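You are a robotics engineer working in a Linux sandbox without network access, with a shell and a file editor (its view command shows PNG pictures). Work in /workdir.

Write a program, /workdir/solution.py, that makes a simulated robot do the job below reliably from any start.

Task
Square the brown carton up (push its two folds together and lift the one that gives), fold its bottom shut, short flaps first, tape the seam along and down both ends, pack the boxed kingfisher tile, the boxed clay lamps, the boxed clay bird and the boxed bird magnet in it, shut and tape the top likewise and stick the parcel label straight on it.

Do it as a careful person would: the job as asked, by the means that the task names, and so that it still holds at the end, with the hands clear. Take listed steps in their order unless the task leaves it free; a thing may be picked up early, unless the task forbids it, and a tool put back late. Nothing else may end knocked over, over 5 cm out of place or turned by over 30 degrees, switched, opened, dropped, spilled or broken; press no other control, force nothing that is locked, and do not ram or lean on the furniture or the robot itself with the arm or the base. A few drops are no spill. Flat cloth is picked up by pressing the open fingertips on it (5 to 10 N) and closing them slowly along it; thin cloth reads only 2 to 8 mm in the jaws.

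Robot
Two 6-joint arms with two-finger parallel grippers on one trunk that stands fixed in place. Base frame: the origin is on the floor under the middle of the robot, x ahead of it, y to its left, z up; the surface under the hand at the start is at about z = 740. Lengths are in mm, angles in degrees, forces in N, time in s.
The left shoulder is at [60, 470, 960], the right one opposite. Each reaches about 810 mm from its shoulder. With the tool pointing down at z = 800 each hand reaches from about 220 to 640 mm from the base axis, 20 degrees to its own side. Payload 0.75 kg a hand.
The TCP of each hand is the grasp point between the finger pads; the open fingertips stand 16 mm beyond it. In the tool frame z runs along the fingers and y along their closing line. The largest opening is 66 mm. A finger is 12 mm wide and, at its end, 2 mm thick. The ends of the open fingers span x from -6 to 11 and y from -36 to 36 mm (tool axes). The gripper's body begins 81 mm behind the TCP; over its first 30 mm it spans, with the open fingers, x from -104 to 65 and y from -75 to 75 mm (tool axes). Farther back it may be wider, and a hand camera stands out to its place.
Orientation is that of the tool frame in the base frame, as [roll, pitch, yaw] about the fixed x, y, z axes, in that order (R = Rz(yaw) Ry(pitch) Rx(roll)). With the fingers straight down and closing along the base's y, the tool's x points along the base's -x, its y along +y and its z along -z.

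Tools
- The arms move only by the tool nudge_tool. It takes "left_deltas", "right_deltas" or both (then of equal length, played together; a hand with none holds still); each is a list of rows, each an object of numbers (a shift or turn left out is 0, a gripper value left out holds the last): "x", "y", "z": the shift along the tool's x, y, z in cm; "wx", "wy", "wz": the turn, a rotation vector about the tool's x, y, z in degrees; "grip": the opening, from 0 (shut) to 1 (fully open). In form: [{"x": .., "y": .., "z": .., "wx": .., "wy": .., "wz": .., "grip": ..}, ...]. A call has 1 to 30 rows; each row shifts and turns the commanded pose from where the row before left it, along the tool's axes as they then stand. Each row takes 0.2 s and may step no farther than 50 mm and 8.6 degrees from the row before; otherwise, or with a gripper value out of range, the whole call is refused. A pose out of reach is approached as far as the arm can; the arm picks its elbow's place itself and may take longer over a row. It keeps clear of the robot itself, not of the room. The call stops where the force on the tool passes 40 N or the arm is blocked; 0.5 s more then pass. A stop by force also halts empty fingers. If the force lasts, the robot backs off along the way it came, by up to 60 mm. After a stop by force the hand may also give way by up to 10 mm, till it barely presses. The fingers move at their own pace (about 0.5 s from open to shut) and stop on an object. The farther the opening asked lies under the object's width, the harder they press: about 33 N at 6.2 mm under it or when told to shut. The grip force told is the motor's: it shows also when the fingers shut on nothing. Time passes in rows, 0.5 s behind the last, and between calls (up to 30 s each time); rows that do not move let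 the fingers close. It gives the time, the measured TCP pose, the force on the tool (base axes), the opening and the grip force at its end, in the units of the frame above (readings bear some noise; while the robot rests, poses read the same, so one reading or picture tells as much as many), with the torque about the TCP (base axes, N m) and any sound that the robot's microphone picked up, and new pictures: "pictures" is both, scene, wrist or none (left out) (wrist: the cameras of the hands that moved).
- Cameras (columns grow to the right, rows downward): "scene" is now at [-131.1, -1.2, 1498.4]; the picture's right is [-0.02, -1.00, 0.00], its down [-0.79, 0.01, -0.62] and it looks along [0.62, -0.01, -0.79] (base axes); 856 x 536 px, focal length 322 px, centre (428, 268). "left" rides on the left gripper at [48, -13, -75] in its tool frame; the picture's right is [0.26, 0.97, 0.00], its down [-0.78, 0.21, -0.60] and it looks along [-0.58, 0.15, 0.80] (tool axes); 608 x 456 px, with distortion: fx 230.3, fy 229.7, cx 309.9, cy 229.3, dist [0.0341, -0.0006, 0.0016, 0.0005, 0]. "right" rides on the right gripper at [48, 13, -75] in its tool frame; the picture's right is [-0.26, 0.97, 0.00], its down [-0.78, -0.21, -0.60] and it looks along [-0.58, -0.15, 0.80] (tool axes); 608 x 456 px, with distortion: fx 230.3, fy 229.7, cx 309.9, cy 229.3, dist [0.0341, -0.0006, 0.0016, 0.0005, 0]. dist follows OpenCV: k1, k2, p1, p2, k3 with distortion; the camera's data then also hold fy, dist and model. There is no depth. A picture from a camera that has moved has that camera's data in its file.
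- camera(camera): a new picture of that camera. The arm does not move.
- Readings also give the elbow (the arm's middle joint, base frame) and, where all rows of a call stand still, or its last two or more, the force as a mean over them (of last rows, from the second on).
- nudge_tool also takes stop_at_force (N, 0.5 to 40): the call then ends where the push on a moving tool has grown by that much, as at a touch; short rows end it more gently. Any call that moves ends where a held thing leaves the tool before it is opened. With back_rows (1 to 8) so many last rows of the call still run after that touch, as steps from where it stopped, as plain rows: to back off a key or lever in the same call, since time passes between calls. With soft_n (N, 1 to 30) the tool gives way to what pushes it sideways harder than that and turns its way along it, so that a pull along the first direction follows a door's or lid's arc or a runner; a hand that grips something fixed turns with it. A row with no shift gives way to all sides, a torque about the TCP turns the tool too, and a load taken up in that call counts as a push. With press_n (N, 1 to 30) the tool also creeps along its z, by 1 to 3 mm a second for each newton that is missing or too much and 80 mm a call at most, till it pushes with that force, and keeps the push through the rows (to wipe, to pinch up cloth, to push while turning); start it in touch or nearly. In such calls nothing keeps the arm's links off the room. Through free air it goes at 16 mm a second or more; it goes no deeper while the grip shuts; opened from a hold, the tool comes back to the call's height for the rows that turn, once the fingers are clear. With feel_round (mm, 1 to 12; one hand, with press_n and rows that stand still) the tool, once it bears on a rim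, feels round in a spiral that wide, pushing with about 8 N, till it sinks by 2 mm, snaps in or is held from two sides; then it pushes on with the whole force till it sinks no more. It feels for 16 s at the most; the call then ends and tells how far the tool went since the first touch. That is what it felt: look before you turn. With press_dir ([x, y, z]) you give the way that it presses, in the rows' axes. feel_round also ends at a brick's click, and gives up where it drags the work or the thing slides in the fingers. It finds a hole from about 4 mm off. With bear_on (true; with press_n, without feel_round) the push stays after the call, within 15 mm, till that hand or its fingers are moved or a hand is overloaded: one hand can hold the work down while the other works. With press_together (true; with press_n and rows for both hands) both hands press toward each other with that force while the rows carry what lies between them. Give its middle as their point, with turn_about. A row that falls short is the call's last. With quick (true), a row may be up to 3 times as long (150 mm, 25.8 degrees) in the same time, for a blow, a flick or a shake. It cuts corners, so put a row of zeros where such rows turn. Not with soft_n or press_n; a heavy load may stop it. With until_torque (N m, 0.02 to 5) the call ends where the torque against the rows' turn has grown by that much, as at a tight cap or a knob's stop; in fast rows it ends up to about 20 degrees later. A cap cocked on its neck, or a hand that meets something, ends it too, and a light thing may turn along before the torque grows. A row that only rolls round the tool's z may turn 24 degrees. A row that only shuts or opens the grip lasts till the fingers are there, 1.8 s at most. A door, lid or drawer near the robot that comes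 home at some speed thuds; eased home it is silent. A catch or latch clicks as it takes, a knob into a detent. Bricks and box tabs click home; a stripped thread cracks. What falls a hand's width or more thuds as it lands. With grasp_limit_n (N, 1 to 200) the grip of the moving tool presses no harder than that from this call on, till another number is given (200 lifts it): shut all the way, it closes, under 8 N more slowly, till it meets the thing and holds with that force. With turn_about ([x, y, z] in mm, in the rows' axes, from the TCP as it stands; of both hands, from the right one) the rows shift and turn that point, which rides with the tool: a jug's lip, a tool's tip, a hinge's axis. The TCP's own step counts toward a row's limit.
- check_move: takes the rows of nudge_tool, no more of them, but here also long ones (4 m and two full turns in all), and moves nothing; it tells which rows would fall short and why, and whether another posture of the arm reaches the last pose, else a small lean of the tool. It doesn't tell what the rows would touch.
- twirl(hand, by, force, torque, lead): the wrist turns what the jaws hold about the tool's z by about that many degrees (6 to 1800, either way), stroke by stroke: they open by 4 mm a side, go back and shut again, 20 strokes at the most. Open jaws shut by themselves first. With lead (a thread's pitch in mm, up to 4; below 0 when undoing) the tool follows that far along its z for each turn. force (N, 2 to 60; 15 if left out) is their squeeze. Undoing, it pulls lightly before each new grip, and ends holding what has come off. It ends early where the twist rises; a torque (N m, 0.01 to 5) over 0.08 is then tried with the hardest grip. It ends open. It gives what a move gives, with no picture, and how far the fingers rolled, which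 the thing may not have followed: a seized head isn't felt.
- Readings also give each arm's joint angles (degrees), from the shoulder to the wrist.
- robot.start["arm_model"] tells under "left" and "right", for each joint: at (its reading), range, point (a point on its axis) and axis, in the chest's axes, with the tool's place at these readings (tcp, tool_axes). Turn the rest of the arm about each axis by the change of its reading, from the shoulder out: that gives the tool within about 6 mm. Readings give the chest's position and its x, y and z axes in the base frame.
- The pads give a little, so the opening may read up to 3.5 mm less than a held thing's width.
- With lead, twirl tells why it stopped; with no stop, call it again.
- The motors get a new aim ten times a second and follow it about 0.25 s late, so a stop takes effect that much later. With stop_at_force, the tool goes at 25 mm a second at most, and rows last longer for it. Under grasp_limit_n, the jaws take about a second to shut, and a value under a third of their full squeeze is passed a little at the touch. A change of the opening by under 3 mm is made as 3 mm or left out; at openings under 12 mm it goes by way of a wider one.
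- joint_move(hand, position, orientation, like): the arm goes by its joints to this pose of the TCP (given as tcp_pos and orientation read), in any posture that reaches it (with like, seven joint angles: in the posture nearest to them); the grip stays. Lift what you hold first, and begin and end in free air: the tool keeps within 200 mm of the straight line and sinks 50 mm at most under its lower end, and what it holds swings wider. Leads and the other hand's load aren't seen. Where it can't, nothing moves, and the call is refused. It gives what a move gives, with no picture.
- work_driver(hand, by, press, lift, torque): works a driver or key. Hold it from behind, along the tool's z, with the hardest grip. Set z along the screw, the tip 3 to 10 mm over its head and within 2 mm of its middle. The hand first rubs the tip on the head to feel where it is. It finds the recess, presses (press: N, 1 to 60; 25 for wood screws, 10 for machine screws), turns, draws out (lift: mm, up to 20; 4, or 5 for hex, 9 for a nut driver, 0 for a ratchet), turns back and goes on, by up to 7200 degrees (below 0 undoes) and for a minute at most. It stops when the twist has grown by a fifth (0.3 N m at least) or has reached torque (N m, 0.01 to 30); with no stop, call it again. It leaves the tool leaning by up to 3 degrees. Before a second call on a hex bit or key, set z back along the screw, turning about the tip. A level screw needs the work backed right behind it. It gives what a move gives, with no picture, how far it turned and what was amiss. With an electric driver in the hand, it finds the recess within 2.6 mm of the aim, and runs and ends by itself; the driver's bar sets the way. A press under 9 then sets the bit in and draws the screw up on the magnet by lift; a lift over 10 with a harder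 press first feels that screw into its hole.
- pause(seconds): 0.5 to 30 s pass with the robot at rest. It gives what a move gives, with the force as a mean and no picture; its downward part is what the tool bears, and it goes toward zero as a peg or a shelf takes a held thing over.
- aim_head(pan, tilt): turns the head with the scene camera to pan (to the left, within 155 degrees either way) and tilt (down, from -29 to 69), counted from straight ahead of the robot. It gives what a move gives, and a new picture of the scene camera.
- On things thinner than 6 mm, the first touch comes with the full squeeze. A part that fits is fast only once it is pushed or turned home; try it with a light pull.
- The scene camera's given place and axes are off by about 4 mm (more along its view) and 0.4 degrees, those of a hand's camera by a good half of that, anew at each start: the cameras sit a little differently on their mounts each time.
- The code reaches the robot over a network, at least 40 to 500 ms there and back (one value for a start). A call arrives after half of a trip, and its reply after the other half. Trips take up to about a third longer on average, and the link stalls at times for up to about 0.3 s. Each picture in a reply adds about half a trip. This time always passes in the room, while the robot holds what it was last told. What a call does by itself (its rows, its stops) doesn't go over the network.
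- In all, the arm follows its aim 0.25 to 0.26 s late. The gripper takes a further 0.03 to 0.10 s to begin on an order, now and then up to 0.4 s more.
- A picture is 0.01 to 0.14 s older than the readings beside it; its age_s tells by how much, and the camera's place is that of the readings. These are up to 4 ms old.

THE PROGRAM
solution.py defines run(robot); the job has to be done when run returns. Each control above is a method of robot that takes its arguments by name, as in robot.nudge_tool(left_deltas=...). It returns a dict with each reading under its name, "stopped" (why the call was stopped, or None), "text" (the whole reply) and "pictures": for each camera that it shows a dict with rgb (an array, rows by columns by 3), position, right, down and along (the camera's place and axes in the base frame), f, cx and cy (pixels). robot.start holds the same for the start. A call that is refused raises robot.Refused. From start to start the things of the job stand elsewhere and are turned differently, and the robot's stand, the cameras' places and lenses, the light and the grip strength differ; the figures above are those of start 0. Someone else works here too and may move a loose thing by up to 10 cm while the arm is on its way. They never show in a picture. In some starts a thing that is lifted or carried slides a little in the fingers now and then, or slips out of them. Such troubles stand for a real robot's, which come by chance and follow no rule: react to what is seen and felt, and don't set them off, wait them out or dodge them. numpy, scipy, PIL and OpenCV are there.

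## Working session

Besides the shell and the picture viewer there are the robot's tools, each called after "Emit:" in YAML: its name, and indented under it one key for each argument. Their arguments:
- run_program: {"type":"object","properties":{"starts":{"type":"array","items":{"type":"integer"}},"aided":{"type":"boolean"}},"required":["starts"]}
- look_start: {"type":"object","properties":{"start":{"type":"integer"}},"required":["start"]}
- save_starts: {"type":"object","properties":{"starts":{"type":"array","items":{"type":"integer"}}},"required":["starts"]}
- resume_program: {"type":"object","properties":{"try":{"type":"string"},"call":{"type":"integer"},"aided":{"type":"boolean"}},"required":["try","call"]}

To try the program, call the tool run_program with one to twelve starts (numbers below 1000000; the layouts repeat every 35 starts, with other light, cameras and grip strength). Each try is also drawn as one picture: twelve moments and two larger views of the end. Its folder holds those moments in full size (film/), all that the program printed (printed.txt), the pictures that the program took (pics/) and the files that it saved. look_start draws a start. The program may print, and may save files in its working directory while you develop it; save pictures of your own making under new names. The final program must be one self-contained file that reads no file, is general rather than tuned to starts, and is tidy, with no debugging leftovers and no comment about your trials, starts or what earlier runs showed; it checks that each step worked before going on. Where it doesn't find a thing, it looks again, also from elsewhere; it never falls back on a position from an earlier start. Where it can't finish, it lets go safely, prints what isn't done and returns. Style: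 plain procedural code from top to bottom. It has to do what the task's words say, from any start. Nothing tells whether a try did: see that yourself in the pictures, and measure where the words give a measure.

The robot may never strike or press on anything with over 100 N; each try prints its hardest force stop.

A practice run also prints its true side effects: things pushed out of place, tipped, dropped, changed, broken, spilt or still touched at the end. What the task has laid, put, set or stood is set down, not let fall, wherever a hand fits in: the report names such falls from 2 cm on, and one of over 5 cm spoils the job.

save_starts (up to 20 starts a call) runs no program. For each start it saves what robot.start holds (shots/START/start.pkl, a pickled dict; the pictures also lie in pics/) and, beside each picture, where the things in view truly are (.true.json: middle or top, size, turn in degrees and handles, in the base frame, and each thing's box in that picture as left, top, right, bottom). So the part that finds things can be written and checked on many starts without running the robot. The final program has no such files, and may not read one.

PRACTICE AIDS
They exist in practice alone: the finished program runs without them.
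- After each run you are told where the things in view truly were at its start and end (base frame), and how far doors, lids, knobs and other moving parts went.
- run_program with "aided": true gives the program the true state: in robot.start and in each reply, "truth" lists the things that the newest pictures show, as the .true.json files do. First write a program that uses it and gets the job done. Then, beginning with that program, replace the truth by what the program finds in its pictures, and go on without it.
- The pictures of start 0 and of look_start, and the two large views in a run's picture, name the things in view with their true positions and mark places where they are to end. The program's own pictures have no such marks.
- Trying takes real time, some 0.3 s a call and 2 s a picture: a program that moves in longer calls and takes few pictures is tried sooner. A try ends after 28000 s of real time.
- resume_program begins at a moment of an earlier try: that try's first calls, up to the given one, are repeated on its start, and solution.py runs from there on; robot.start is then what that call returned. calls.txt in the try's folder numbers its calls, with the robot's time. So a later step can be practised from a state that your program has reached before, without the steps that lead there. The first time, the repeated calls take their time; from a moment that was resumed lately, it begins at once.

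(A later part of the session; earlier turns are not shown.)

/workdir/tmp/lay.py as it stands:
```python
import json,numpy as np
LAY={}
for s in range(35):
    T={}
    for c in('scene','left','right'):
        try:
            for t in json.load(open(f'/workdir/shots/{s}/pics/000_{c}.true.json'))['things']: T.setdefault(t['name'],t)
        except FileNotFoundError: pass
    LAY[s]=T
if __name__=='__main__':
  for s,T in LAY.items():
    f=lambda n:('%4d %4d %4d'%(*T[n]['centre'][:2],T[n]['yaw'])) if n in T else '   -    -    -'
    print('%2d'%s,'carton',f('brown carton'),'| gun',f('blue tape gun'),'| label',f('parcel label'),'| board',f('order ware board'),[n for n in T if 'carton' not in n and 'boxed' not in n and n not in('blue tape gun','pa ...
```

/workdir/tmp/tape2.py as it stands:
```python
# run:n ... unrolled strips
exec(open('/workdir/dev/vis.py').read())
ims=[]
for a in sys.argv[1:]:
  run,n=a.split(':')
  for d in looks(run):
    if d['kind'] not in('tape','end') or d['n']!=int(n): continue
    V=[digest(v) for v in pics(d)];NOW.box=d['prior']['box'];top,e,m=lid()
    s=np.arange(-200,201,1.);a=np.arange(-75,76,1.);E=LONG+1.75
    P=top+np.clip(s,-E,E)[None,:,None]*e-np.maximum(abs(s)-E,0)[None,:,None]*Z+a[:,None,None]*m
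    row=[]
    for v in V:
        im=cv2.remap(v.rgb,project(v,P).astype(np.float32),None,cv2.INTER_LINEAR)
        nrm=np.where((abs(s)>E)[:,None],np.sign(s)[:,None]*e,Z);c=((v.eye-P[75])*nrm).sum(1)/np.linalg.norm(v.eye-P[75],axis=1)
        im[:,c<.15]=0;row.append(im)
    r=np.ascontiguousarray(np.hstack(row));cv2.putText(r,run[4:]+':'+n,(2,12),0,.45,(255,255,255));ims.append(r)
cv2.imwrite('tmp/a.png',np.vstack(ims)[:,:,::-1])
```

```bash
cd /workdir; cat src/d1_match.py src/d2_find.py
```

```text
# ---------------------------------------------------------------- matching shapes to pictures

COLOURS = {"teal": (155, 195, 0.17, 1, 0.15, 1), "red": (-15, 18, 0.35, 1, 0.15, 1), "yellow": (44, 62, 0.55, 1, 0.25, 1),
           "white": (-60, 300, 0, 0.2, 0.55, 1), "grey": (-60, 300, 0, 0.22, 0, 0.62), "blue": (198, 230, 0.33, 1, 0.15, 1),
           "orange": (18, 46, 0.62, 1, 0.25, 1), "card": (22, 52, 0.25, 0.8, 0.15, 1)}  # ranges of hue, saturation, value


def digest(view):
    """Add to a view its colours, its edges' doubled directions, and where the arms leave it free."""
    rgb = cv2.GaussianBlur(view.rgb.astype(np.float32) / 255, (0, 0), 0.6)
    view.hsv = cv2.cvtColor(rgb, cv2.COLOR_RGB2HSV)
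    view.hsv[..., 0] -= 360 * (view.hsv[..., 0] > 300)
    arms = np.zeros(rgb.shape[:2], np.uint8)
    for hand, (q, width) in view.arms.items():
        middles, sizes = balls(hand, q, width)
        middles, sizes = np.vstack([middles, np.linspace(SHOULDER[hand], links(hand, q)[2], 6)]), np.r_[sizes, [55] * 6]
        for pixel, depth, size in zip(project(view, middles), (middles - view.eye) @ view.axes[:, 2], sizes):
            if depth > 15 and np.abs(pixel).max() < 3000:
                cv2.circle(arms, tuple(map(int, pixel)), int(view.focal[0] * (size * 1.3 + 10) / depth), 1, -1)
    dark = (view.hsv[..., 2] < 0.14) | (view.hsv[..., 2] < 0.42) & (view.hsv[..., 1] < 0.33) & (np.abs(view.hsv[..., 0] - 105) > 40)
    view.free = 1 - cv2.dilate(cv2.morphologyEx(arms * dark, cv2.MORPH_OPEN, np.ones((2, 2))), np.ones((5, 5))).astype(np.float32)
    gx, gy = [cv2.Sobel(np.log(rgb + 0.12), -1, dx, 1 - dx, scale=1 / 8) for dx in (1, 0)]
    xx, yy, xy = (gx * gx).mean(2), (gy * gy).mean(2), (gx * gy).mean(2)
    steep = np.sqrt(xx + yy) + 1e-6
    view.layers = {("edges", 0): np.dstack([yy - xx, -2 * xy]) * (view.free / steep / (steep + 0.05))[..., None], ("free", 0): view.free}
    return view


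def look(*names):
    return [digest(picture(name)) for name in names]


def sample(view, name, pixels, blur=0):
    """The edges, the free share or a colour's share at rows of pixels, blurred by about so many pixels."""
    level = int(np.clip(np.round(np.log2(blur + 1e-3)) + 1, 0, 6))
    if (name, 0) not in view.layers:
        view.layers[name, 0] = cv2.inRange(view.hsv, COLOURS[name][::2], COLOURS[name][1::2]) * view.free / 255
    if (name, level) not in view.layers:
        view.layers[name, level] = cv2.GaussianBlur(view.layers[name, 0], (0, 0), 2 ** (level - 1))
    return cv2.remap(view.layers[name, level], np.clip(pixels, -9, 9999).astype(np.float32), None, cv2.INTER_LINEAR)


def outline(corners, step):
    """Points along the sides of a polygon, and the side's direction at each."""
    sides = np.roll(corners, -1, 0) - corners
    lengths = np.linalg.norm(sides, axis=1)
    count = int(lengths.sum() / step) + 1
    side, share = np.divmod(np.interp((np.arange(count) + 0.5) / count * lengths.sum(), np.r_[0, np.cumsum(lengths)], np.arange(len(sides) + 1)), 1)
    side = side.astype(int)
    return corners[side] + sides[side] * share[:, None], sides[side] / lengths[side, None]


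def shape(faces, colours, step):
    """Convex faces with marks on them: points on their edges, and points within that are to have their colours."""
    faces, colours = [np.asarray(face, float) for face in faces], np.broadcast_to(colours, len(faces))
    edges, within = [outline(face, step) for face in faces], {}
    for face, colour in zip(faces, colours):
        for share in (0.85, 0.5) if colour else ():
            within.setdefault(colour, []).append(outline(face.mean(0) + (face - face.mean(0)) * share, step * 2)[0])
    points, along = map(np.vstack, zip(*edges))
    return SimpleNamespace(faces=faces, marks={"edges": points, **{name: np.vstack(p) for name, p in within.items()}}, along=along)


def in_sight(eye, points, faces):
    """Which points no face hides from the eye."""
    seen, lines = np.ones(len(points), bool), points - eye
    for face in faces:
        sides = np.roll(face, -1, 0) - face
        normal = unit(cross(sides[0], sides[1]))
        inward = np.cross(normal, sides) / np.linalg.norm(sides, axis=1, keepdims=True)
        height, beyond = (eye - face[0]) @ normal, (points - face[0]) @ normal
        behind = np.flatnonzero(beyond * np.sign(height) < -0.4)
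        through = eye + lines[behind] * (height / (height - beyond[behind]))[:, None]
        seen[behind[(through @ inward.T - (face * inward).sum(1)).min(1) > -0.5]] = False
    return seen


def edge_support(view, points, along, shifts, blur):
    """For each shift and each point: how well the picture has an edge there that runs the given way."""
    way = project(view, points + along) - project(view, points)
    double = 2 * np.arctan2(way[:, 1], way[:, 0])
    return (sample(view, "edges", project(view, points + shifts[:, None]), blur) * np.column_stack([np.cos(double), np.sin(double)])).sum(2)


def visible(views, model, pose):
    return [{name: in_sight((view.eye - pose[0]) @ pose[1], points, model.faces) for name, points in model.marks.items()} for view in views]


def support(views, model, pose, sight, shifts, blur):
    """For each shift of a posed shape: the edge and the colour found at its marks; and how many of each are in view."""
    found, counts = np.zeros((2, len(shifts))), np.zeros(2)
    for view, seen in zip(views, sight):
        pixels = blur * view.focal[0] / np.linalg.norm(pose[0] - view.eye)
        for name, points in model.marks.items():
            if seen[name].any():
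                points, kind = pose[0] + points[seen[name]] @ pose[1].T, int(name != "edges")
                if kind:
                    found[1] += sample(view, name, project(view, points + shifts[:, None]), pixels).sum(1)
                else:
                    found[0] += edge_support(view, points, model.along[seen[name]] @ pose[1].T, shifts, pixels).sum(1) * max(1, pixels / 2) ** 0.7
                counts[kind] += sample(view, "free", project(view, points[None])).sum()
    return found, counts


def fit(views, model, pose, reach, swing, plane=np.eye(3), coarse=None):
    """Shift a shape within a plane and turn it there, from coarse to fine, till it matches the views.

    Gives its pose, and the shares of its edges and of its colours that the views show.
    """
    size, step = np.linalg.norm(model.marks["edges"], axis=1).mean(), min(max(reach / 5, 2), 8 + reach / 60)
    weights = np.array([1, 0.4 * len(model.marks["edges"]) / max(1, sum(map(len, model.marks.values())) - len(model.marks["edges"]))])
    best, used = [(0, pose)], coarse or views
    while step > 0.25:
        across, turns = np.arange(-round(reach / step), round(reach / step) + 1) * step, int(np.ceil(np.radians(swing) * size / step))
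        shifts, found = np.stack(np.meshgrid(across, across, 0), -1).reshape(-1, 3) @ plane.T, []
        for _, (p, rotation) in best:
            sights = {}
            for angle in np.linspace(-swing, swing, 2 * turns + 1):
                turned, key = (p, turn(plane[:, 2] * angle) @ rotation), round(angle / 40)
                sights[key] = sights.get(key) or visible(used, model, turned)
                worth = weights @ support(used, model, turned, sights[key], shifts, step * 0.55)[0]
                found += [(worth[k], (p + shifts[k], turned[1])) for k in np.argsort(-worth)[:1 + len(shifts) // 300]]
        best = []
        for worth, (p, rotation) in sorted(found, key=lambda item: -item[0])[:300]:
            if len(best) < step - 1.5 * bool(best) and all(np.linalg.norm(p - q) + np.linalg.norm(rotation - r) * size > 3 * step for _, (q, r) in best) or not best:
                best.append((worth, (p, rotation)))
        used, step = views, step / 2
        reach, swing = 2 * step, min(swing, np.degrees(2 * step / size))
    pose = best[0][1]
    found, counts = support(views, model, pose, visible(views, model, pose), np.zeros((1, 3)), 0.5)
    return pose, found[:, 0] / (counts + 10)


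# ---------------------------------------------------------------- the things' shapes

def good_shape(good):
    """A coloured box whose top shows a picture on white and a name on the box's colour."""
    faces, (length, width, height) = list((good_faces(good) - good.middle) @ rot_z(good.az)), good.size / 2
    if good.way:
        return shape(faces, good.colour, 4)
    tops = [oblong(-length, -0.08 * length, -width, width, height), oblong(-0.08 * length, length, -width, width, height)]
    return shape(tops + faces[1:], ["white"] + [good.colour] * 5, 4)


def gun_shape():
    """The ends of the roll, of its hub and of the roller, and the handle."""
    ends = [disc(x, y, side * z, radius) for side in (1, -1) for x, y, z, radius in ((39, 7.5, 24, 55), (39, 7.5, 25, 37), (143.5, -52.5, 25, 14))]
    low, high = oblong(-151, -22, -26, -8, -15), oblong(-151, -22, -26, -8, 15)
    handle = [low, high] + [[low[k - 1], low[k], high[k], high[k - 1]] for k in range(4)]
    return shape(ends + handle, ["orange", "blue", ""] * 2 + ["blue"] * 6, 5)


def label_shape():
    return shape([oblong(-57, 57, -38, 38, 0)], "white", 4)


def feeder_shape():
    """The label and the top of its feeder."""
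    return shape([oblong(-57, 57, -38, 38, 0), oblong(-25, 86, -59, 59, -0.6)], ["white", "grey"], 4)


def carton_shape(box):
    if box.shear < 10:
        return shape([oblong(-102, 42, -126.5, 126.5, 7), oblong(48, 252, -126.5, 126.5, 10.5), oblong(-105, 255, -50, 50, 11)], "card", 9)
    return shape((carton_faces(box) - box.middle) @ rot_z(box.az), "card", 9)


# ---------------------------------------------------------------- finding the things

def worth(match):
    """One figure for how well a shape matched: about 0.6 where it lies, 0.3 elsewhere."""
    return match[1] @ [1, 0.25]


def pose_of(thing):
    return thing.middle, rot_z(thing.az)


def note(thing, pose):
    """Give a thing its new place. Tells how far it has moved."""
    turned, shift = wrap(azimuth(pose[1][:, 0]) - thing.az), np.linalg.norm(pose[0] - thing.middle)
    thing.middle, thing.az = pose[0], thing.az + turned
    return max(shift, 1.5 * abs(turned))


def seek(views, model, thing, swing, reach=130):
    """Match a shape near a thing's last place, or farther off if it fits clearly better there."""
    near = fit(views, model, pose_of(thing), 20, 15)
    far = fit(views, model, pose_of(thing), reach, swing) if worth(near) < 0.62 else near
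    return far if worth(far) > worth(near) + 0.07 else near


def lookout(hand, point, number=0):
    """Joint angles at which a hand, from a place on its own side, looks at a point."""
    place = np.array([(330, 300, 1090), (480, 330, 1060), (300, 170, 1150)][number]) * [1, -MIRROR[hand], 1] + Y * np.clip(point[1], -100, 200)
    postures = [posture(hand, (place, tool(point - place, x=rot_z(az) @ X) @ rot_y(12))) for az in range(0, 360, 30)]
    return max(postures, key=lambda q: -99 if q is None else min(margin(q), q[4], 30) - np.abs(q - ARM[hand].q).sum() / 50)


def look_from_aside(hands, point, number=0):
    """Take hands out of the scene camera's way, open them and look at a point with all their cameras."""
    travel(**{hand: lookout(hand, point, number) for hand in hands}, grip={hand: 66 for hand in hands})
    return look("scene", *hands)


def refind(thing, model, swing, hands, movable, least=0.42):
    """Look for a thing again, from elsewhere too if it doesn't show and hands may move. Tells how far it has moved."""
    NOW.views = look("scene", *hands)
    match = seek(NOW.views, model, thing, swing)
    for number in range(3 * bool(movable)):
        if worth(match) < least:
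            NOW.views = look_from_aside(movable, thing.middle, number)
            match = seek(NOW.views, model, thing, swing, 130 + 80 * number)
    report(thing, match)  # DEV
    if worth(match) < least and movable:
        raise Failed("a thing was not found")
    return note(thing, match[0]) if worth(match) >= least else 0


def discover(views, thing, model, swing):
    """Find a thing within a wide part of the table by the scene view, then closely by the views nearest to it."""
    pose, _ = fit(views[-1:], model, pose_of(thing), 240, swing)
    near = [view for view in views[:-1] if np.all(np.abs(project(view, pose[0]) - view.middle) < view.middle - 40)]
    match = fit(sorted(near, key=lambda view: np.linalg.norm(view.eye - pose[0]))[:6] + views[-1:], model, pose, 8, 6)
    report(thing, match)  # DEV
    if worth(match) > 0.4:
        note(thing, match[0])
    else:
        refind(thing, model, swing, (), HANDS)


def find_all(views):
    """The carton lies ahead, the goods to its left, the gun and the label to its right."""
    views = [digest(view) for view in views]
    NOW.origin, NOW.box = np.array([450, 100]), carton_state([450, 100], -90, "sleeve", 2)
    discover(views, NOW.box, carton_shape(NOW.box), 30)
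    x, y = NOW.origin = NOW.box.middle[:2]
    NOW.edge_height, NOW.gun_place, NOW.packed = None, None, {}
    NOW.gun = SimpleNamespace(middle=np.array([x, y - 350, BOARD + 29]), az=0)
    NOW.label = SimpleNamespace(middle=np.array([x, y - 480, BOARD + 75]), az=0)
    NOW.goods = {name: good_state(name, np.array([x, y + 290, BOARD]), 0) for name in GOODS}
    discover(views, NOW.gun, gun_shape(), 45)
    discover(views, NOW.label, feeder_shape(), 45)
    for good in NOW.goods.values():
        discover(views, good, good_shape(good), 180)


def find_gun():
    return refind(NOW.gun, gun_shape(), 60, ["right"], ["right"])


def find_fallen_gun(near):
    """Find the gun that has slipped, on its board or on the table."""
    NOW.views = look_from_aside(HANDS, np.r_[near[:2], TABLE])
    match = max((fit(NOW.views, gun_shape(), (np.r_[near[:2], level + 29], np.eye(3)), 200, 180) for level in (TABLE, BOARD)), key=worth)
    report(NOW.gun, match)  # DEV
    if worth(match) < 0.42:
        raise Failed("the gun was not found")
    note(NOW.gun, match[0])


def find_label():
    return refind(NOW.label, feeder_shape(), 60, ["right"], ["right"])


def find_good(name):
    return refind(NOW.goods[name], good_shape(NOW.goods[name]), 180, ["left"], ["left"])


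def in_carton(point):
    return NOW.box.stance == "upright" and np.all(np.abs((point - NOW.box.middle) @ rot_z(NOW.box.az))[:2] < (LONG, WIDE))


def find_fallen(name, near):
    """Find a good that has slipped or tipped: where it lies, on which of its faces, and on the table or a board."""
    for number in range(3):
        NOW.views, options = look_from_aside(HANDS, np.r_[near[:2], TABLE], number), []
        for way, level in itertools.product(range(4), (TABLE + 3, BOARD)):
            good = good_state(name, np.r_[near[:2], level], 0, way)
            options.append((fit(NOW.views, good_shape(good), pose_of(good), 110 + 70 * number, 90 if way else 180), good))
        others = [other for key, other in {**NOW.packed, **NOW.goods}.items() if key != name] + [NOW.label]
        free = [(match, good) for match, good in options if all(np.linalg.norm((match[0][0] - other.middle)[:2]) > 30 for other in others)]
        match, good = max(free or options, key=lambda option: worth(option[0]))
        report(good, match)  # DEV
        if worth(match) > 0.42 and match[1][0] > 0.25:
            note(good, match[0])
            NOW.goods[name] = good
            return
    raise Failed("the " + name + " was not found")


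def find_flat():
    return refind(NOW.box, carton_shape(NOW.box), 30, HANDS, HANDS)


def match_shear(box, shears, reach):
    """Find the carton's place together with the angle at which its walls stand, first among given angles."""
    pose = pose_of(box)
    for fine in (False, True):
        matches = []
        for box.shear in shears:
            matches.append(fit(NOW.views, carton_shape(box), pose, reach, reach / 2.5))
        best = np.argmax([worth(match) for match in matches])
        box.shear, pose = shears[best], matches[best][0]
        shears, reach = box.shear + (shears[1] - shears[0]) * np.linspace(-0.5, 0.5, 5), 8
    report(box, matches[best])  # DEV
    note(box, pose)
    return worth(matches[best])


def find_sleeve():
    """Find the lying, squared carton. Tells how far the flap to be pinched has moved."""
    before, NOW.views = flap_grip(), look("scene", *HANDS)
    if match_shear(NOW.box, np.arange(50, 115, 12), 35) < 0.4:
        raise Failed("the squared carton was not found")
    return np.linalg.norm(flap_grip() - before)


def find_stood():
    """Find the carton just stood up, whose walls may not be square yet."""
    NOW.views = look_from_aside(HANDS, lid()[0])
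    note(NOW.box, seek(NOW.views, carton_shape(NOW.box), NOW.box, 45, 160)[0])
    if match_shear(NOW.box, np.arange(78, 99, 5), 12) < 0.42:
        raise Failed("the carton does not stand")


def match_flap(views, box, k):
    """Set a flap to the angle at which its edges show best."""
    angles, found, before = np.arange(-105, 88 if k > 1 else 135, 1.5), [], box.flaps[k]
    for box.flaps[k] in angles:
        faces, total = carton_faces(box), 0
        points, along = outline(faces[4 + k], 7)
        for view in views:
            seen = in_sight(view.eye, points, faces) & (outside(points, (faces[4 + k, :2].mean(0), rot_z(box.az), 110 * np.eye(3)[int(k < 2)])) > 25)
            if seen.any():
                blur = 1.5 * view.focal[0] / np.linalg.norm(faces[4 + k, 2] - view.eye)
                total += edge_support(view, points[seen], along[seen], np.zeros((1, 3)), blur).sum()
        found.append(total)
    box.flaps[k] = angles[np.argmax(np.array(found) - np.minimum(np.abs(angles - before) / 8, 7))]


def find_carton(movable=HANDS):
    return refind(NOW.box, carton_shape(NOW.box), 45, HANDS, movable)


def watch_taping():
    """Follow the gun in the hand, and the carton if it has clearly moved: the hands and the gun hide much of it."""
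    find_held_gun()
    match = seek(NOW.views, carton_shape(NOW.box), NOW.box, 45)
    report(NOW.box, match)  # DEV
    before = pose_of(NOW.box)
    if worth(match) > 0.42 and note(NOW.box, match[0]) < 9:
        note(NOW.box, before)


def find_flaps(*numbers):
    """Find the carton, and the angles of the flaps that were just bent."""
    box = NOW.box
    find_carton()
    for k in numbers:
        match_flap(NOW.views, box, k)
    note(box, fit(NOW.views, carton_shape(box), pose_of(box), 6, 4)[0])
    report(box)  # DEV


def find_carton_anew(hands):
    """Find the carton after a mishap, which may have left it in the stance before or after the one it was meant to have."""
    box, stances, options = NOW.box, list(STANCES), []
    NOW.views, number = look_from_aside(hands, box.middle + Z * 60), stances.index(box.stance)
    if box.stance == "sleeve":
        options = [carton_state(box.middle, box.az, "sleeve", shear) for shear in (2, 60, 75, 90)] + [carton_state(work_place(), -90, "bottom up")]
    elif box.stance != "bottom up" and not NOW.packed:
        options = [carton_state(box.middle, box.az, stance) for stance in stances[number - 1:number + 2] if stance != box.stance]
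    matches = [fit(NOW.views, carton_shape(option), pose_of(option), 130, 45) for option in [box] + options]
    best = np.argmax([worth(match) for match in matches] + 0.04 * np.eye(len(matches))[0])
    NOW.box = box = ([box] + options)[best]
    report(box, matches[best])  # DEV
    note(box, matches[best][0])
    if not STANCES[box.stance][0] and not box.taped:
        if box.stance == "bottom up" and max(box.flaps) < 25:
            match_shear(box, np.arange(78, 99, 5), 12)
        for k in (2, 3, 0, 1):
            if k > 1 or max(box.flaps[2:]) < 25:
                match_flap(NOW.views, box, k)
        report(box)  # DEV


def in_hand(hand, model, axes, middle, reach, swing):
    """Match a held thing, which may have slid and turned between the pads: its axes and middle in the tool's frame."""
    p, rotation = where(hand)
    plane = rotation[:, [2, 0, 1]]
    match = fit(NOW.views, model, (p + rotation @ middle, rotation @ axes), reach, swing, plane)
    match = fit(NOW.views, model, match[0], 4, 3, match[0][1])
    match = fit(NOW.views, model, match[0], 4, 3, plane)
    return rotation.T @ match[0][1], rotation.T @ (match[0][0] - p), worth(match)


def find_held_gun():
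    NOW.views = look("scene", *HANDS)
    axes, middle, found = in_hand("right", gun_shape(), NOW.held.axes, NOW.held.middle, 30, 50)
    if opening("right") < 15:
        raise Failed("the gun has left the hand")
    if found > 0.35:
        grip_gun(axes, middle)
    report_gun(found)  # DEV


def holds_good(name):
    return abs(opening("left") - NOW.goods[name].size[1] + 1.5) < 5


def find_held_good(name):
    """Note the grip on a good as the newest views show it. Tells how far it has slid."""
    good = NOW.goods[name]
    if not holds_good(name):
        raise Failed("the " + name + " has left the hand")
    axes, middle, found = in_hand("left", good_shape(good), good.grip[1].T, TIP - good.grip[1].T @ good.grip[0], 20, 30)
    before, seen = good.grip, (axes.T @ (TIP - middle), axes.T)
    report_good(name, before, seen, found)  # DEV
    good.grip = seen if found > 0.35 else before
    return np.linalg.norm(good.grip[0] - before[0])


def find_packed(name):
    """See that a good lies where it was set down, else find where it has got to."""
    good, NOW.views = NOW.goods[name], look("scene", "left")
    match = fit(NOW.views[1:], good_shape(good), pose_of(good), 25, 25)
    report(good, match)  # DEV
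    if worth(match) > 0.42:
        note(good, match[0])
    else:
        find_fallen(name, lid()[0])


def taped_share():
    """The shares of the left end, the seam and the right end that show tape: it is more orange than the card beside it."""
    (top, e, m), edge, faces = lid(), LONG + 1.75, carton_faces(NOW.box)
    along = np.r_[np.linspace(-34, -10, 5) - edge, np.linspace(-96, 96, 17), np.linspace(10, 34, 5) + edge]
    middles = top + np.outer(np.clip(along, -edge, edge), e) - np.outer(np.maximum(np.abs(along) - edge, 0), Z)
    normals = np.where(np.abs(along)[:, None] > edge, np.outer(np.sign(along), e), Z)
    points, taped = middles[:, None] + np.outer([-55, -45, -12, -6, 6, 12, 45, 55], m), np.zeros(len(along), bool)
    for view in NOW.views:
        pixels, sight = project(view, points), view.eye - middles
        light = np.log(cv2.GaussianBlur(view.rgb, (0, 0), 0.8).astype(np.float32) + 10)
        view.layers["tint", 0] = light[..., 0] - light[..., 2]
        tint = sample(view, "tint", pixels)
        shown = (sample(view, "free", pixels).min(1) > 0.9) & ((sight * normals).sum(1) > 0.15 * np.linalg.norm(sight, axis=1))
        taped |= shown & in_sight(view.eye, middles, faces) & (tint[:, 2:6].min(1) - np.median(tint[:, [0, 1, 6, 7]], axis=1) > 0.3)
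    return np.array([taped[:5].mean(), taped[5:-5].mean(), taped[-5:].mean()])


def taped_parts():
    """Look, from elsewhere too, whether the left end, the whole seam and the right end are taped."""
    shares = np.zeros(3)
    for number in range(2):
        if not all(shares > (0.79, 0.95, 0.79)):
            NOW.views = look_from_aside(HANDS, lid()[0] - Z * 20, number)
            note(NOW.box, fit(NOW.views, carton_shape(NOW.box), pose_of(NOW.box), 8, 5)[0])
            shares = np.maximum(shares, taped_share())
            log("tape", shares * 100);dump("tape", NOW.views)  # DEV
    return shares > (0.79, 0.95, 0.79)


def find_held_label():
    """How far the label in the right hand is turned to the side and set off to the side, seen from above."""
    NOW.views, (p, rotation), matches = look("scene", "left"), where("right"), []
    across = unit(cross(rotation[:, 2], Z))
    for droop in (4, 13, 22, 31):
        along = turn(across * -droop) @ rotation[:, 2]
        axes = np.column_stack([along, -across, cross(along, -across)])
        matches.append(fit(NOW.views, label_shape(), (p + rotation @ TIP + along * 38, axes), 16, 14, axes))
    (middle, axes), _ = match = max(matches, key=worth)
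    report_label(match, across, middle - p)  # DEV
    if worth(match) < 0.3:
        ARM["right"].holds = None
        raise Failed("the label is not in the hand")
    return np.degrees(np.arcsin(axes[:, 0] @ across)), (middle - p) @ across


def label_is_straight():
    """Look for the label on the carton's top."""
    top, e, m = lid()
    NOW.views = look_from_aside(HANDS, top)
    note(NOW.box, fit(NOW.views, carton_shape(NOW.box), pose_of(NOW.box), 20, 10)[0])
    match = fit(NOW.views, label_shape(), (lid()[0] - m * 32, rot_z(NOW.box.az)), 35, 25)
    log("label on top w %.2f" % worth(match), (match[0][0] - lid()[0]) @ rot_z(NOW.box.az), wrap(azimuth(match[0][1][:, 0]) - NOW.box.az));dump("end", NOW.views)  # DEV
    return worth(match) > 0.4 and abs(wrap(azimuth(match[0][1][:, 0]) - NOW.box.az)) < 6
```

```bash
cd /workdir; cat solution.py; cat tmp/dry.py; cat tmp/alldry.sh; cat tmp/ed.py; cat dev/h.py
```

```text
exec(open('/workdir/dev/aided.py').read())
def true_box():
    t=NOW.T['brown carton'];c=np.array(t['centre'],float);m=rot_z(t['yaw']+90)@X
    c=min((c+s*m*WIDE for s in(1,-1)),key=lambda x:np.linalg.norm((x-NOW.box.middle)[:2]))
    return c,NOW.box.az+wrap(t['yaw']-NOW.box.az,180)
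def trial(F,tilt,gap,goal,err):
    box=NOW.box;c,az=true_box();box.middle[:2]=c[:2]+OFF;box.az=az+err
    def stations():
        start,g=lid()[0]-Z*42,np.r_[375,20,lid()[0][2]-42]
        return [(start+(g-start)*s+Z*up,box.az+(goal-box.az)*s,0) for s,up in ((0,0),(0,20),(.5,20),(1,20),(1,0))]
    def pose(hand,st,up=0,out=0,t=tilt):
        p,R=clasping(hand,st[0]+Z*up,rot_z(st[1])@X,st[2],t,LONG+out);return p-R[:,1]*MIRROR[hand]*gap/2,R
    way=stations()
    R={h:[pose(h,way[0],60,45),pose(h,way[0],0,14)]+[pose(h,s) for s in way]+[pose(h,way[-1],0,15),pose(h,way[-1],60,45)] for h in HANDS}
    both(R,0,rest=0,grip={'left':gap,'right':gap});both(R,1)
    N=F;sl=[]
    for _ in range(3):
        both(R,2,speed=25,push=squeeze(box.az,N));slack=(miss('left')-miss('right'))@rot_z(box.az)@X/2;sl.append(slack)
        N0,N=N,F+2.3*slack
        if abs(N-N0)<1: break
    F0,F=F,N;g=0
    both(R,3,-3,speed=70,spin=22,push=squeeze(goal,F),rest=0);z=NOW.T['brown carton']['centre'][2]-866;both(R,-3,speed=70,rest=3)
    c0,a0=true_box()
    both(R,-2,speed=60,push=squeeze(0,0));c1,_=true_box();s=''
    if np.linalg.norm(c1-c0)>7:
        s='SNAG %.0f'%((c1-c0)@rot_z(goal)@X)
        jaws(left=gap+8,right=gap+8);c2,_=true_box()
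        go(*[pose(h,way[-1],0,32) for h in HANDS],speed=40);c3,_=true_box();s+=' open %.0f then %.0f'%(np.linalg.norm(c2-c1),np.linalg.norm(c3-c2))
        if np.linalg.norm(c3-c2)>7:
            go(*[pose(h,way[-1],0,0) for h in HANDS],speed=40,push=squeeze(goal,5),grip={'left':gap,'right':gap})
            go(*[pose(h,way[-1],0,5,12) for h in HANDS],speed=40,push=squeeze(goal,5));c4,_=true_box()
            go(*[pose(h,way[-1],0,22,12) for h in HANDS],speed=40,push=squeeze(goal,0));c5,_=true_box();s+=' lever %.0f'%np.linalg.norm(c5-c4)
            if np.linalg.norm(c5-c4)>7: print(s);raise Failed('stuck')
    both(R,-1)
    print('F%g>%.1f t%d err%d'%(F0,F,tilt,err),np.array(sl),'z%.0f yaw%.0f'%(z,a0-goal),s)
def run(robot):
    global OFF
    begin(robot,('077_start70',132));find_carton()
    OFF=(NOW.box.middle-true_box()[0])[:2]
    for h in HANDS: ARM[h].push_at=finger_back(h)
    travel(*[room(h,[clasping(h,lid()[0]+Z*18,lid()[1],0,27,LONG+45)])[1] for h in HANDS],grip={'left':0,'right':0})
    k=0
    for rep in range(4):
        for v in ((2,27,0),(4,27,0),(6,27,0),(8,27,0),(4,42,0),(6,42,0),(6,17,0)):
            k+=1
            try: trial(*v,(-78,-96)[k%2],(5,-5,2,-3)[rep])
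            except Failed as x: print(v,x);return
# dry run with an ideal fake robot: checks reach of every step on all layouts
import sys;sys.path.insert(0,'/workdir/tmp')
from lay import LAY
import glob
for f in sorted(glob.glob('/workdir/src/*.py')): exec(compile(open(f).read(),f,'exec'))
import traceback,time
np.set_printoptions(precision=0,suppress=True,linewidth=200)
import os;LIM=int(os.environ.get("LIM",7));W={'left':66,'right':66};LOW={};GM=[0];STEP=['']
def call(name,**k): return {'stopped':None,'text':''}
def joints(h): return ARM[h].q
def opening(h): return W[h]
def force(h): return sleeve()[1]*30*MIRROR[h]*(STEP[0]=='open')
import builtins
def print(*a,**k):
    if k.get('flush'): builtins.print(*a,**k)
def play(paths,grip=None,push=None,**k):
    for h,p in paths.items():
        for q in p:
            v=min(margin(q),abs(q[4]),headroom(h,q),hand_clearance(forward(h,q),0,LP)+4 if STEP[0][:4] in('roll','tape','stan','spla') and not(h=='right' and NOW.gun.middle[1]-40<forward(h,q)[0][1]<NOW.gun.middle[1]+20 and forward(h,q)[0][2]<900) else 99);key=STEP[0]+':'+h[0]
            if STEP[0][:4]=='tape': GM[0]=max(GM[0],load2(h,q))
            if v<LOW.get(key,(99,))[0]: LOW[key]=(v,q)
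        ARM[h].q=p[-1]
    W.update(grip or {});return True
def anchor(h,q): ARM[h].q=q;ARM[h].adrift=False
def jaws(limit=200,**w):
    for h,v in w.items(): W[h]=v or {'stand':3,'tape':22,'labe':0}.get(STEP[0][:5] if STEP[0]=='stand' else STEP[0][:4],0) or (GOODS[list(GOODS)[int(STEP[0][4])]].size[1]-1 if STEP[0][:4]=='pack' else 0)
for n in('find_flat','find_sleeve','find_carton','find_gun','find_label','find_held_label','find_stood'): globals()[n]=lambda *a,**k:0
find_good=check_packed=lambda n:0
find_held_good=lambda n,g:(list(g),0)
find_flaps=lambda *a:0
def log(*a):
    if a[0][:5]=='table' and a[1:3]!=(20,-35): msg.append(a[1:3])
    if a[0]=='take' and int(a[2].split()[1])<2: msg.append(a[1][-4:]+a[2])
def find_held_gun(): pivot_gun_to(3 if gun_pitch()<30 else 49)
watch_taping=lambda:0
TP=[0]
def taped_parts(): TP[0]+=1;return (TP[0]%2==0 or not os.environ.get('TURN'),True,True)
def load2(hand,q):
    p, rotation, elbow, wrist, axes = links(hand, q);arm=ARM[hand];t=lambda pt,f:cross(pt-SHOULDER[hand],f)@axes[1]/1000
    return t((SHOULDER[hand] + elbow) / 2, -7.85 * Z)+t((elbow + wrist) / 2, -7.85 * Z)+t(wrist + 90 * rotation[:, 2], -8.8 * Z)+(t(p + rotation @ arm.load_at, -arm.load * Z) if arm.load else 0)
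find_packed=find_held_good=lambda n:0
find_held_label=lambda:(0,0)
def _open():
    global where
    w=where
    def fake(h,own=None):
        if own is None: return w(h)
        p=w(h,own);p[2]=max(p[2],TABLE+(0.8 if h=='right' else 3));return p
    where=fake
    try: open_carton()
    finally: where=w
STEPS=[('open',_open),('stand',lambda:stand_carton(True)),('foldB',fold_flaps),('tapeB',lambda:tape_seam(roll_place())),('roll',turn_over),('splay',open_top)]+[('pack%d'%i,(lambda n:lambda:pack(n))(n)) for i,n in enumerate(GOODS)]+[
 ('foldT',fold_flaps),('tapeT',lambda:tape_seam(work_place())),('label',label_parcel)]
for s in map(int,sys.argv[1:]):
    T=LAY[s];LOW.clear();GM[0]=0;t0=time.time()
    if 'brown carton' not in T: continue
    for h in HANDS: ARM[h]=SimpleNamespace(q=SURVEY[-1].copy(),adrift=False,holds=None,push=np.zeros(3),load=0,push_at=TIP,offset=np.zeros(6))
    t=T['brown carton'];NOW.box=carton_state(t['centre'],t['yaw'],'sleeve',2);NOW.origin=NOW.box.middle[:2].copy();NOW.edge_height,NOW.gun_place,NOW.packed=None,None,{}
    t=T['parcel label'];NOW.label=SimpleNamespace(middle=np.array(t['centre']),az=t['yaw']+90);NOW.gun=SimpleNamespace(middle=NOW.label.middle+rot_z(t['yaw']+90)@[0,133,-46],az=t['yaw']+90)
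    NOW.goods={n:good_state(n,np.r_[T['boxed '+n]['centre'][:2],BOARD],T['boxed '+n]['yaw']) for n in GOODS};msg=[]
    NOW.flaws=[]
    for n,f in STEPS:
        STEP[0]=n;LP=loose_points()
        try: f()
        except Failed as x:
            tb=[a for a in traceback.extract_tb(x.__traceback__) if 'e_steps' in a.filename][-1];msg.append('FAIL %s %s:%s'%(n,tb.name,[a.name for a in traceback.extract_tb(x.__traceback__)][-4:]))
            for h in HANDS: ARM[h].q=SURVEY[-1].copy()
            if n=='stand': NOW.box=carton_state(work_place(),-90,'bottom up')
            if n[:4]=='roll': NOW.box=carton_state(work_place(),-90,'upright')
            for h in HANDS: ARM[h].holds=None
    print(s,NOW.origin,'G%.1f'%GM[0],msg,' '.join('%s=%.0f%s'%(k,v[0],v[1]) for k,v in LOW.items() if v[0]<LIM),flush=True)
python3 tmp/dry.py $(seq 0 2 34) > tmp/d0.txt & python3 tmp/dry.py $(seq 1 2 34) > tmp/d1.txt; wait; cat tmp/d0.txt tmp/d1.txt | sed 's/\[[- 0-9.]*\]//2g' | sort -n  | cut -c1-130
def sub(f,pairs):
    f='/workdir/'+f;s=open(f).read()
    for a,b in pairs:
        assert s.count(a)==1,(f,a,s.count(a))
        s=s.replace(a,b)
    open(f,'w').write(s)
def between(f,a,b):
    s=open('/workdir/'+f).read();i=s.index(a);return s[i:s.index(b,i)]
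# dev harness: loads src/*.py into this namespace, logs calls, saves state for resume
import glob as _g, pickle, os, sys, time, copy
for _f in sorted(_g.glob('/workdir/src/*.py')): exec(compile(open(_f).read(),_f,'exec'))
np.set_printoptions(precision=1,suppress=True,linewidth=220)
_call=call;_play=play
VERB=[False]
def _save():
    d={k:v for k,v in NOW.__dict__.items() if k not in('robot','views')}
    with open('states.pkl','ab') as f: pickle.dump((NOW.n,d,ARM),f)
def call(name,**k):
    r=_call(name,**k);NOW.n+=1
    for t in r.get('truth',[]) or []: NOW.T[t['name']]=dict(t,n=NOW.n)
    NOW.read.pop('truth',None)
    if 'out of reach' in r['text']: print('%3d'%NOW.n,'SHORT',[l for l in r['text'].split('\n') if 'out of reach' in l])
    if 'sound' in r['text'].lower() and VERB[0]: print([l for l in r['text'].split('\n') if 'sound' in l.lower()])
    if r.get('stopped'): print('%3d'%NOW.n,'STOPPED',r['stopped'][:150])
    if name!='nudge_tool': _save()
    return r
def play(paths,**k):
    ok=_play(paths,**k);_save()
    if VERB[0]: print('%3d'%NOW.n,' | '.join('%s tip %s miss %s F %s g %.1f'%(h[0],where(h,ARM[h].push_at),miss(h,ARM[h].push_at),force(h),opening(h)) for h in paths))
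    return ok
_jaws=jaws
def jaws(*a,**k):
    _jaws(*a,**k);_save()
def begin(robot,resume=None):
    wake(robot);NOW.n=0;NOW.T={t['name']:dict(t,n=0) for t in robot.start.get('truth',[]) or []}
    NOW.read.pop('truth',None);NOW.read.pop('arm_model',None)
    if resume:
        f=open('/workdir/runs/%s/states.pkl'%resume[0],'rb');got=None
        try:
            while True:
                d=pickle.load(f)
                if d[0]==resume[1]: got=d
        except EOFError: pass
        NOW.__dict__.update(got[1]);ARM.update(got[2]);_save()
        for a in ARM.values(): a.__dict__.setdefault('holds',None)
        NOW.box.__dict__.setdefault('taped',False)
        for k,v in dict(edge_height=8.6,gun_place=None,packed={},flaws=[]).items(): NOW.__dict__.setdefault(k,v)
        for k,g in list(getattr(NOW,'goods',{}).items()):
            if not hasattr(g,'way'): NOW.goods[k]=good_state(k,np.r_[g.middle[:2],BOARD],g.az)
def ck(name=''):
    _save();print('%s:%d'%(name,NOW.n),end=' ');log('== CK',name,'t',NOW.read['time'])
def peek(cam='scene'):
    r=call('camera',camera=cam);T=r.get('truth',[]) or []
    sh=lambda n:n.replace('brown carton ','').replace(' bottom flap','B').replace(' top flap','T').replace('front','f').replace('back','b').replace('left','l').replace('right','r').replace(' wall','W')
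    print('%3d'%NOW.n,'LOOK',cam[0],' '.join('%s=%g'%(sh(t['name']),t['now']) for t in sorted(T,key=lambda t:t['name']) if 'now' in t and abs(t['now'])>0.5),*['C %s yaw %g tilt %g'%(np.array(t['centre']).astype(int),t['yaw'],t['tilt']) for t in T if t['name']=='brown carton'])
    return r['pictures'][cam]
def known(st):
    off={1:([-.17,-.18,.33,.58,-.76,-2.51],[-.28,.16,-.02,.76,-.75,1.62]),7:([.23,-.41,.49,.01,-2.1,-2.93],[-.73,.25,-.22,1.34,-.15,-.79])}[st]
    for h,o in zip(HANDS,off): ARM[h].offset=np.array(o);rebase(h)
```

```bash
cd /workdir; cat tmp/stick.py; ls runs | tail -30 | tr '\n' ' '; python3 tmp/stick.py 077 2>&1 | tail -70
```

```text
import pickle,glob,sys
exec(open('/workdir/dev/h.py').read())
np.set_printoptions(precision=0)
for d in sorted(glob.glob('/workdir/runs/07[2347]_*')) if len(sys.argv)<2 else sorted(glob.glob('/workdir/runs/%s_*'%sys.argv[1])):
    try: f=open(d+'/states.pkl','rb')
    except: continue
    S={}
    try:
      while True: n,x,A=pickle.load(f);S[n]=x,A
    except EOFError: pass
    out=[]
    for n in sorted(S):
        x,A=S[n]
        if n+2 in S and n+1 in S and abs(np.linalg.norm(A['left'].push)-9)<.01 and abs(np.linalg.norm(A['right'].push)-9)<.01 and np.linalg.norm(S[n+1][1]['left'].push)<.01:
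            c=[S[k][0]['T'].get('brown carton') for k in (n,n+1,n+2)]
            if not c[0] or c[2]['n']!=n+2: continue
            d1=np.linalg.norm(np.subtract(c[1]['centre'],c[0]['centre']));d2=np.linalg.norm(np.subtract(c[2]['centre'],c[0]['centre']))
            b=x['box'];out.append('%d%s%s:%.0f/%.0f'%(n,b.stance[0],'T'*getattr(b,'taped',0),d1,d2))
    print(d[-11:],*out)
072_start4 073_start39 073_start45 073_start47 073_start48 073_start61 073_start65 074_start70 074_start72 074_start75 074_start80 074_start82 074_start87 074_start89 074_start91 074_start94 074_start96 075_start75 076_start75 077_start70 077_start72 077_start75 077_start80 077_start87 077_start89 077_start94 077_start96 078_start70 079_start70 080_start70 077_start70 141b:17/70 154b:4/4 260bT:12/54 277bT:13/47 299bT:20/71 320b:19/72 333b:4/4 348b:3/3 362b:3/3 470bT:3/3 502o:0/0 515u:1/1 686u:9/42 703u:2/2 812uT:1/1 838u:1/1 868u:2/2 976uT:1/1
077_start72 145b:21/64 162b:4/4 265bT:2/2 282bT:0/0 297o:20/28 310u:12/21 323u:2/2 495u:3/3 601uT:2/2
077_start75 129b:3/3 249bT:3/3 270b:3/3 375bT:2/2 392bT:0/0 406o:0/0 574u:12/45 590u:13/53 607u:14/43 620u:13/41 633u:13/41 653u:15/42 666u:14/42 679u:13/42 692u:14/42 705u:16/42 725u:14/41 738u:15/42 751u:14/41 764u:12/40 777u:13/41 797u:13/40 810u:13/41 823u:16/41 836u:15/41 849u:13/40
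077_start80 149b:23/62 166b:3/3 273bT:0/0 290bT:1/1 305o:20/20 318u:1/1 491u:3/3 666uT:1/1
077_start87 145b:12/57 162b:2/2 270bT:11/53
077_start89 203b:3/3 311bT:2/2 328bT:0/0 342o:0/0 512u:2/2 622uT:1/1
077_start94 179b:3/3 286bT:11/57 303bT:1/1 324b:2/2 444bT:11/56
077_start96 134b:0/0 266bT:5/5 283bT:1/1 297o:0/0 310u:0/0 480u:1/1 603uT:1/1
```

```bash
cd /workdir; for d in runs/077_*; do echo $d $(grep -h " tape " $d/log.txt | tr -s ' ' | tr '\n' '|'); done; cat tmp/tp.py; cat tmp/tt.sh; cat tmp/why.py; cat dev/vis.py
```

```text
runs/077_start70 308 tape [ 0. 100. 100.]|312 tape [ 0. 100. 100.]|479 tape [100. 100. 100.]|823 tape [ 0. 100. 100.]|827 tape [ 0. 100. 100.]|987 tape [100. 100. 100.]|
runs/077_start72 274 tape [100. 100. 100.]|610 tape [100. 100. 100.]|
runs/077_start75 258 tape [ 0. 94.1 0. ]|262 tape [ 0. 94.1 0. ]|384 tape [100. 100. 100.]|
runs/077_start80 282 tape [100. 100. 100.]|675 tape [100. 100. 100.]|
runs/077_start87
runs/077_start89 320 tape [100. 100. 100.]|633 tape [100. 100. 100.]|
runs/077_start94 312 tape [100. 94.1 0. ]|316 tape [100. 94.1 0. ]|
runs/077_start96 275 tape [100. 100. 100.]|612 tape [100. 100. 100.]|
# trace of tape passes in the carton's frame: roller aim / believed / TRUE (relative to true carton), true lean, force, carton shift
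import sys,pickle
exec(open('/workdir/dev/h.py').read())
f=open('/workdir/runs/%s/states.pkl'%sys.argv[1],'rb');S={}
try:
  while True: n,d,A=pickle.load(f);S[n]=d,A
except EOFError: pass
np.set_printoptions(precision=0);c0=None;a,b=map(int,sys.argv[2:4]);last=None
for n in sorted(S):
    NOW.__dict__.update(S[n][0]);ARM.update(S[n][1])
    if not a<=n<=b or ARM['right'].load<3: continue
    top,e,m=lid();M=np.array([-e,m,Z]);r=M@(where('right',ARM['right'].push_at)-top);A=M@(aim('right')[0]+aim('right')[1]@ARM['right'].push_at-top)
    if np.abs(r).max()>175 or last is not None and np.abs(r-last).max()<.3: continue
    last=r;t=NOW.T['brown carton'];g=NOW.T['blue tape gun'];s=''
    mm=rot_z(t['yaw']+90)@X;c=min((np.array(t['centre'])+k*mm*WIDE for k in(1,-1)),key=lambda x:np.linalg.norm((x-top)[:2]));c[2]=top[2]
    ee=rot_z(NOW.box.az+wrap(t['yaw']-NOW.box.az,180))@X;N=np.array([-ee,cross(Z,ee),Z])
    if g['n']==n:
        G=N@(np.array(g['centre'])-c);H=N@(np.array(g['handles'][0])-np.array(g['centre']));h=complex(H[0],H[2])/complex(17,90);h/=abs(h);k=h*complex(50.5,-141.5)
        s+=' T %s l%.0f'%(G+[k.real,-H[1]*1.5,k.imag],-np.degrees(np.angle(h)))
    c0=c if c0 is None else c0
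    if np.abs(c-c0).max()>2: s+=' C %s %.0f'%((M@(c-c0))[:2],wrap(t['yaw']-NOW.box.az,90))
    print((str(n)+' aim %s is %s F %s g%.0f'%(A[[0,2]],r,M@force('right'),opening('right')*10)+s).replace('.','').replace('  ',' '))
# run a b : trace + strips of the first check
python3 tmp/tp.py $1 $2 $3; grep " tape \[" runs/$1/log.txt; python3 tmp/tape2.py $(grep " tape \[" runs/$1/log.txt | awk -v r=$1 '{print r":"$1}')
import sys,pickle
exec(open('/workdir/dev/h.py').read())
def load(run):
    f=open('/workdir/runs/%s/states.pkl'%run,'rb');S={}
    try:
      while True: n,d,A=pickle.load(f);S[n]=d,A
    except EOFError: pass
    return S
def put(S,n): NOW.__dict__.update(S[n][0]);ARM.update(S[n][1])
np.set_printoptions(precision=0)
def load2(hand,q,arm):
    p, rotation, elbow, wrist, axes = links(hand, q)
    t=lambda pt,f:np.cross(pt-SHOULDER[hand],f)@axes[1]/1000
    return t((SHOULDER[hand] + elbow) / 2, -7.85 * Z)+t((elbow + wrist) / 2, -7.85 * Z)+t(wrist + 90 * rotation[:, 2], -8.8 * Z)+t(p + rotation @ arm.load_at, -arm.load * Z)
# offline vision harness
exec(open('/workdir/dev/h.py').read())
def looks(run):
    out=[];f=open('/workdir/runs/%s/looks.pkl'%run,'rb')
    try:
        while True: d=pickle.load(f);d['run']=run;out.append(d)
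    except EOFError: return out
def pics(d):
    V=[]
    for v in d['views']:
        w=copy.copy(v);w.rgb=np.ascontiguousarray(cv2.imread('/workdir/runs/%s/%s'%(d['run'],v.rgb))[:,:,::-1]);V.append(w)
    return V
def tgood(d,n):
    t=d['truth']['boxed '+n];return SimpleNamespace(middle=np.array(t['centre'],float),az=t['yaw'])
def draw(view,faces=(),points=None,scale=2,pad=25,size=None,colour=(255,0,255),box=None):
    im=cv2.resize(view.rgb,None,fx=scale,fy=scale,interpolation=cv2.INTER_CUBIC);al=[]
    for f in faces:
        f=np.array(f);P=np.vstack([np.linspace(a,b,8) for a,b in zip(f,np.roll(f,-1,0))]);px=(project(view,P)+.5)*scale-.5;al.append(px)
        if np.abs(px).max()<1e4: cv2.polylines(im,[np.int32(px*16)],True,colour,1,cv2.LINE_AA,4)
    if points is not None and len(points):
        px=(project(view,points)+.5)*scale-.5;al.append(px)
        for p in px[np.abs(px).max(1)<1e4]: cv2.circle(im,tuple(np.int32(p*16)),12,colour,-1,cv2.LINE_AA,4)
    if al and box is None:
        al=np.vstack(al);lo=np.clip(al.min(0)-pad,0,np.array(im.shape[1::-1])-20).astype(int);hi=np.clip(al.max(0)+pad,lo+20,im.shape[1::-1]).astype(int);im=im[lo[1]:hi[1],lo[0]:hi[0]]
    if size: k=min(size[0]/im.shape[1],size[1]/im.shape[0]);im=cv2.resize(im,None,fx=k,fy=k,interpolation=cv2.INTER_AREA if k<1 else cv2.INTER_CUBIC)
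    return im
def sheet(ims,cols,name='/workdir/tmp/a.png'):
    h=max(i.shape[0] for i in ims);w=max(i.shape[1] for i in ims);W=np.zeros((h*((len(ims)+cols-1)//cols),w*cols,3),np.uint8)
    for k,i in enumerate(ims): W[k//cols*h:k//cols*h+i.shape[0],k%cols*w:k%cols*w+i.shape[1]]=i if i.ndim==3 else i[...,None]
    cv2.imwrite(name,W[:,:,::-1])
import json
def shot(s,cam='scene'):
    j=json.load(open(f'/workdir/shots/{s}/pics/000_{cam}.json'));T={t['name']:t for t in json.load(open(f'/workdir/shots/{s}/pics/000_{cam}.true.json'))['things']}
    u,_,w=np.linalg.svd(np.column_stack([j['right'],j['down'],j['along']]))
    return SimpleNamespace(name=cam,rgb=np.ascontiguousarray(cv2.imread(f'/workdir/shots/{s}/pics/000_{cam}.png')[:,:,::-1]),focal=np.array([j['f'],j.get('fy',j['f'])]),middle=np.array([j['cx'],j['cy']]),lens=np.array(j.get('dist',np.zeros(5)),float),eye=np.array(j['position'],float),axes=u@w,arms={}),T
def ortho(v,mid,az,half,res=1.):
    u,w=np.meshgrid(np.arange(-half[0],half[0],res),np.arange(half[1],-half[1],-res));P=np.stack([u,w,0*u],-1)@rot_z(az).T+mid
    px=project(v,P).astype(np.float32);return cv2.remap(v.rgb,px[...,0],px[...,1],cv2.INTER_CUBIC)
```

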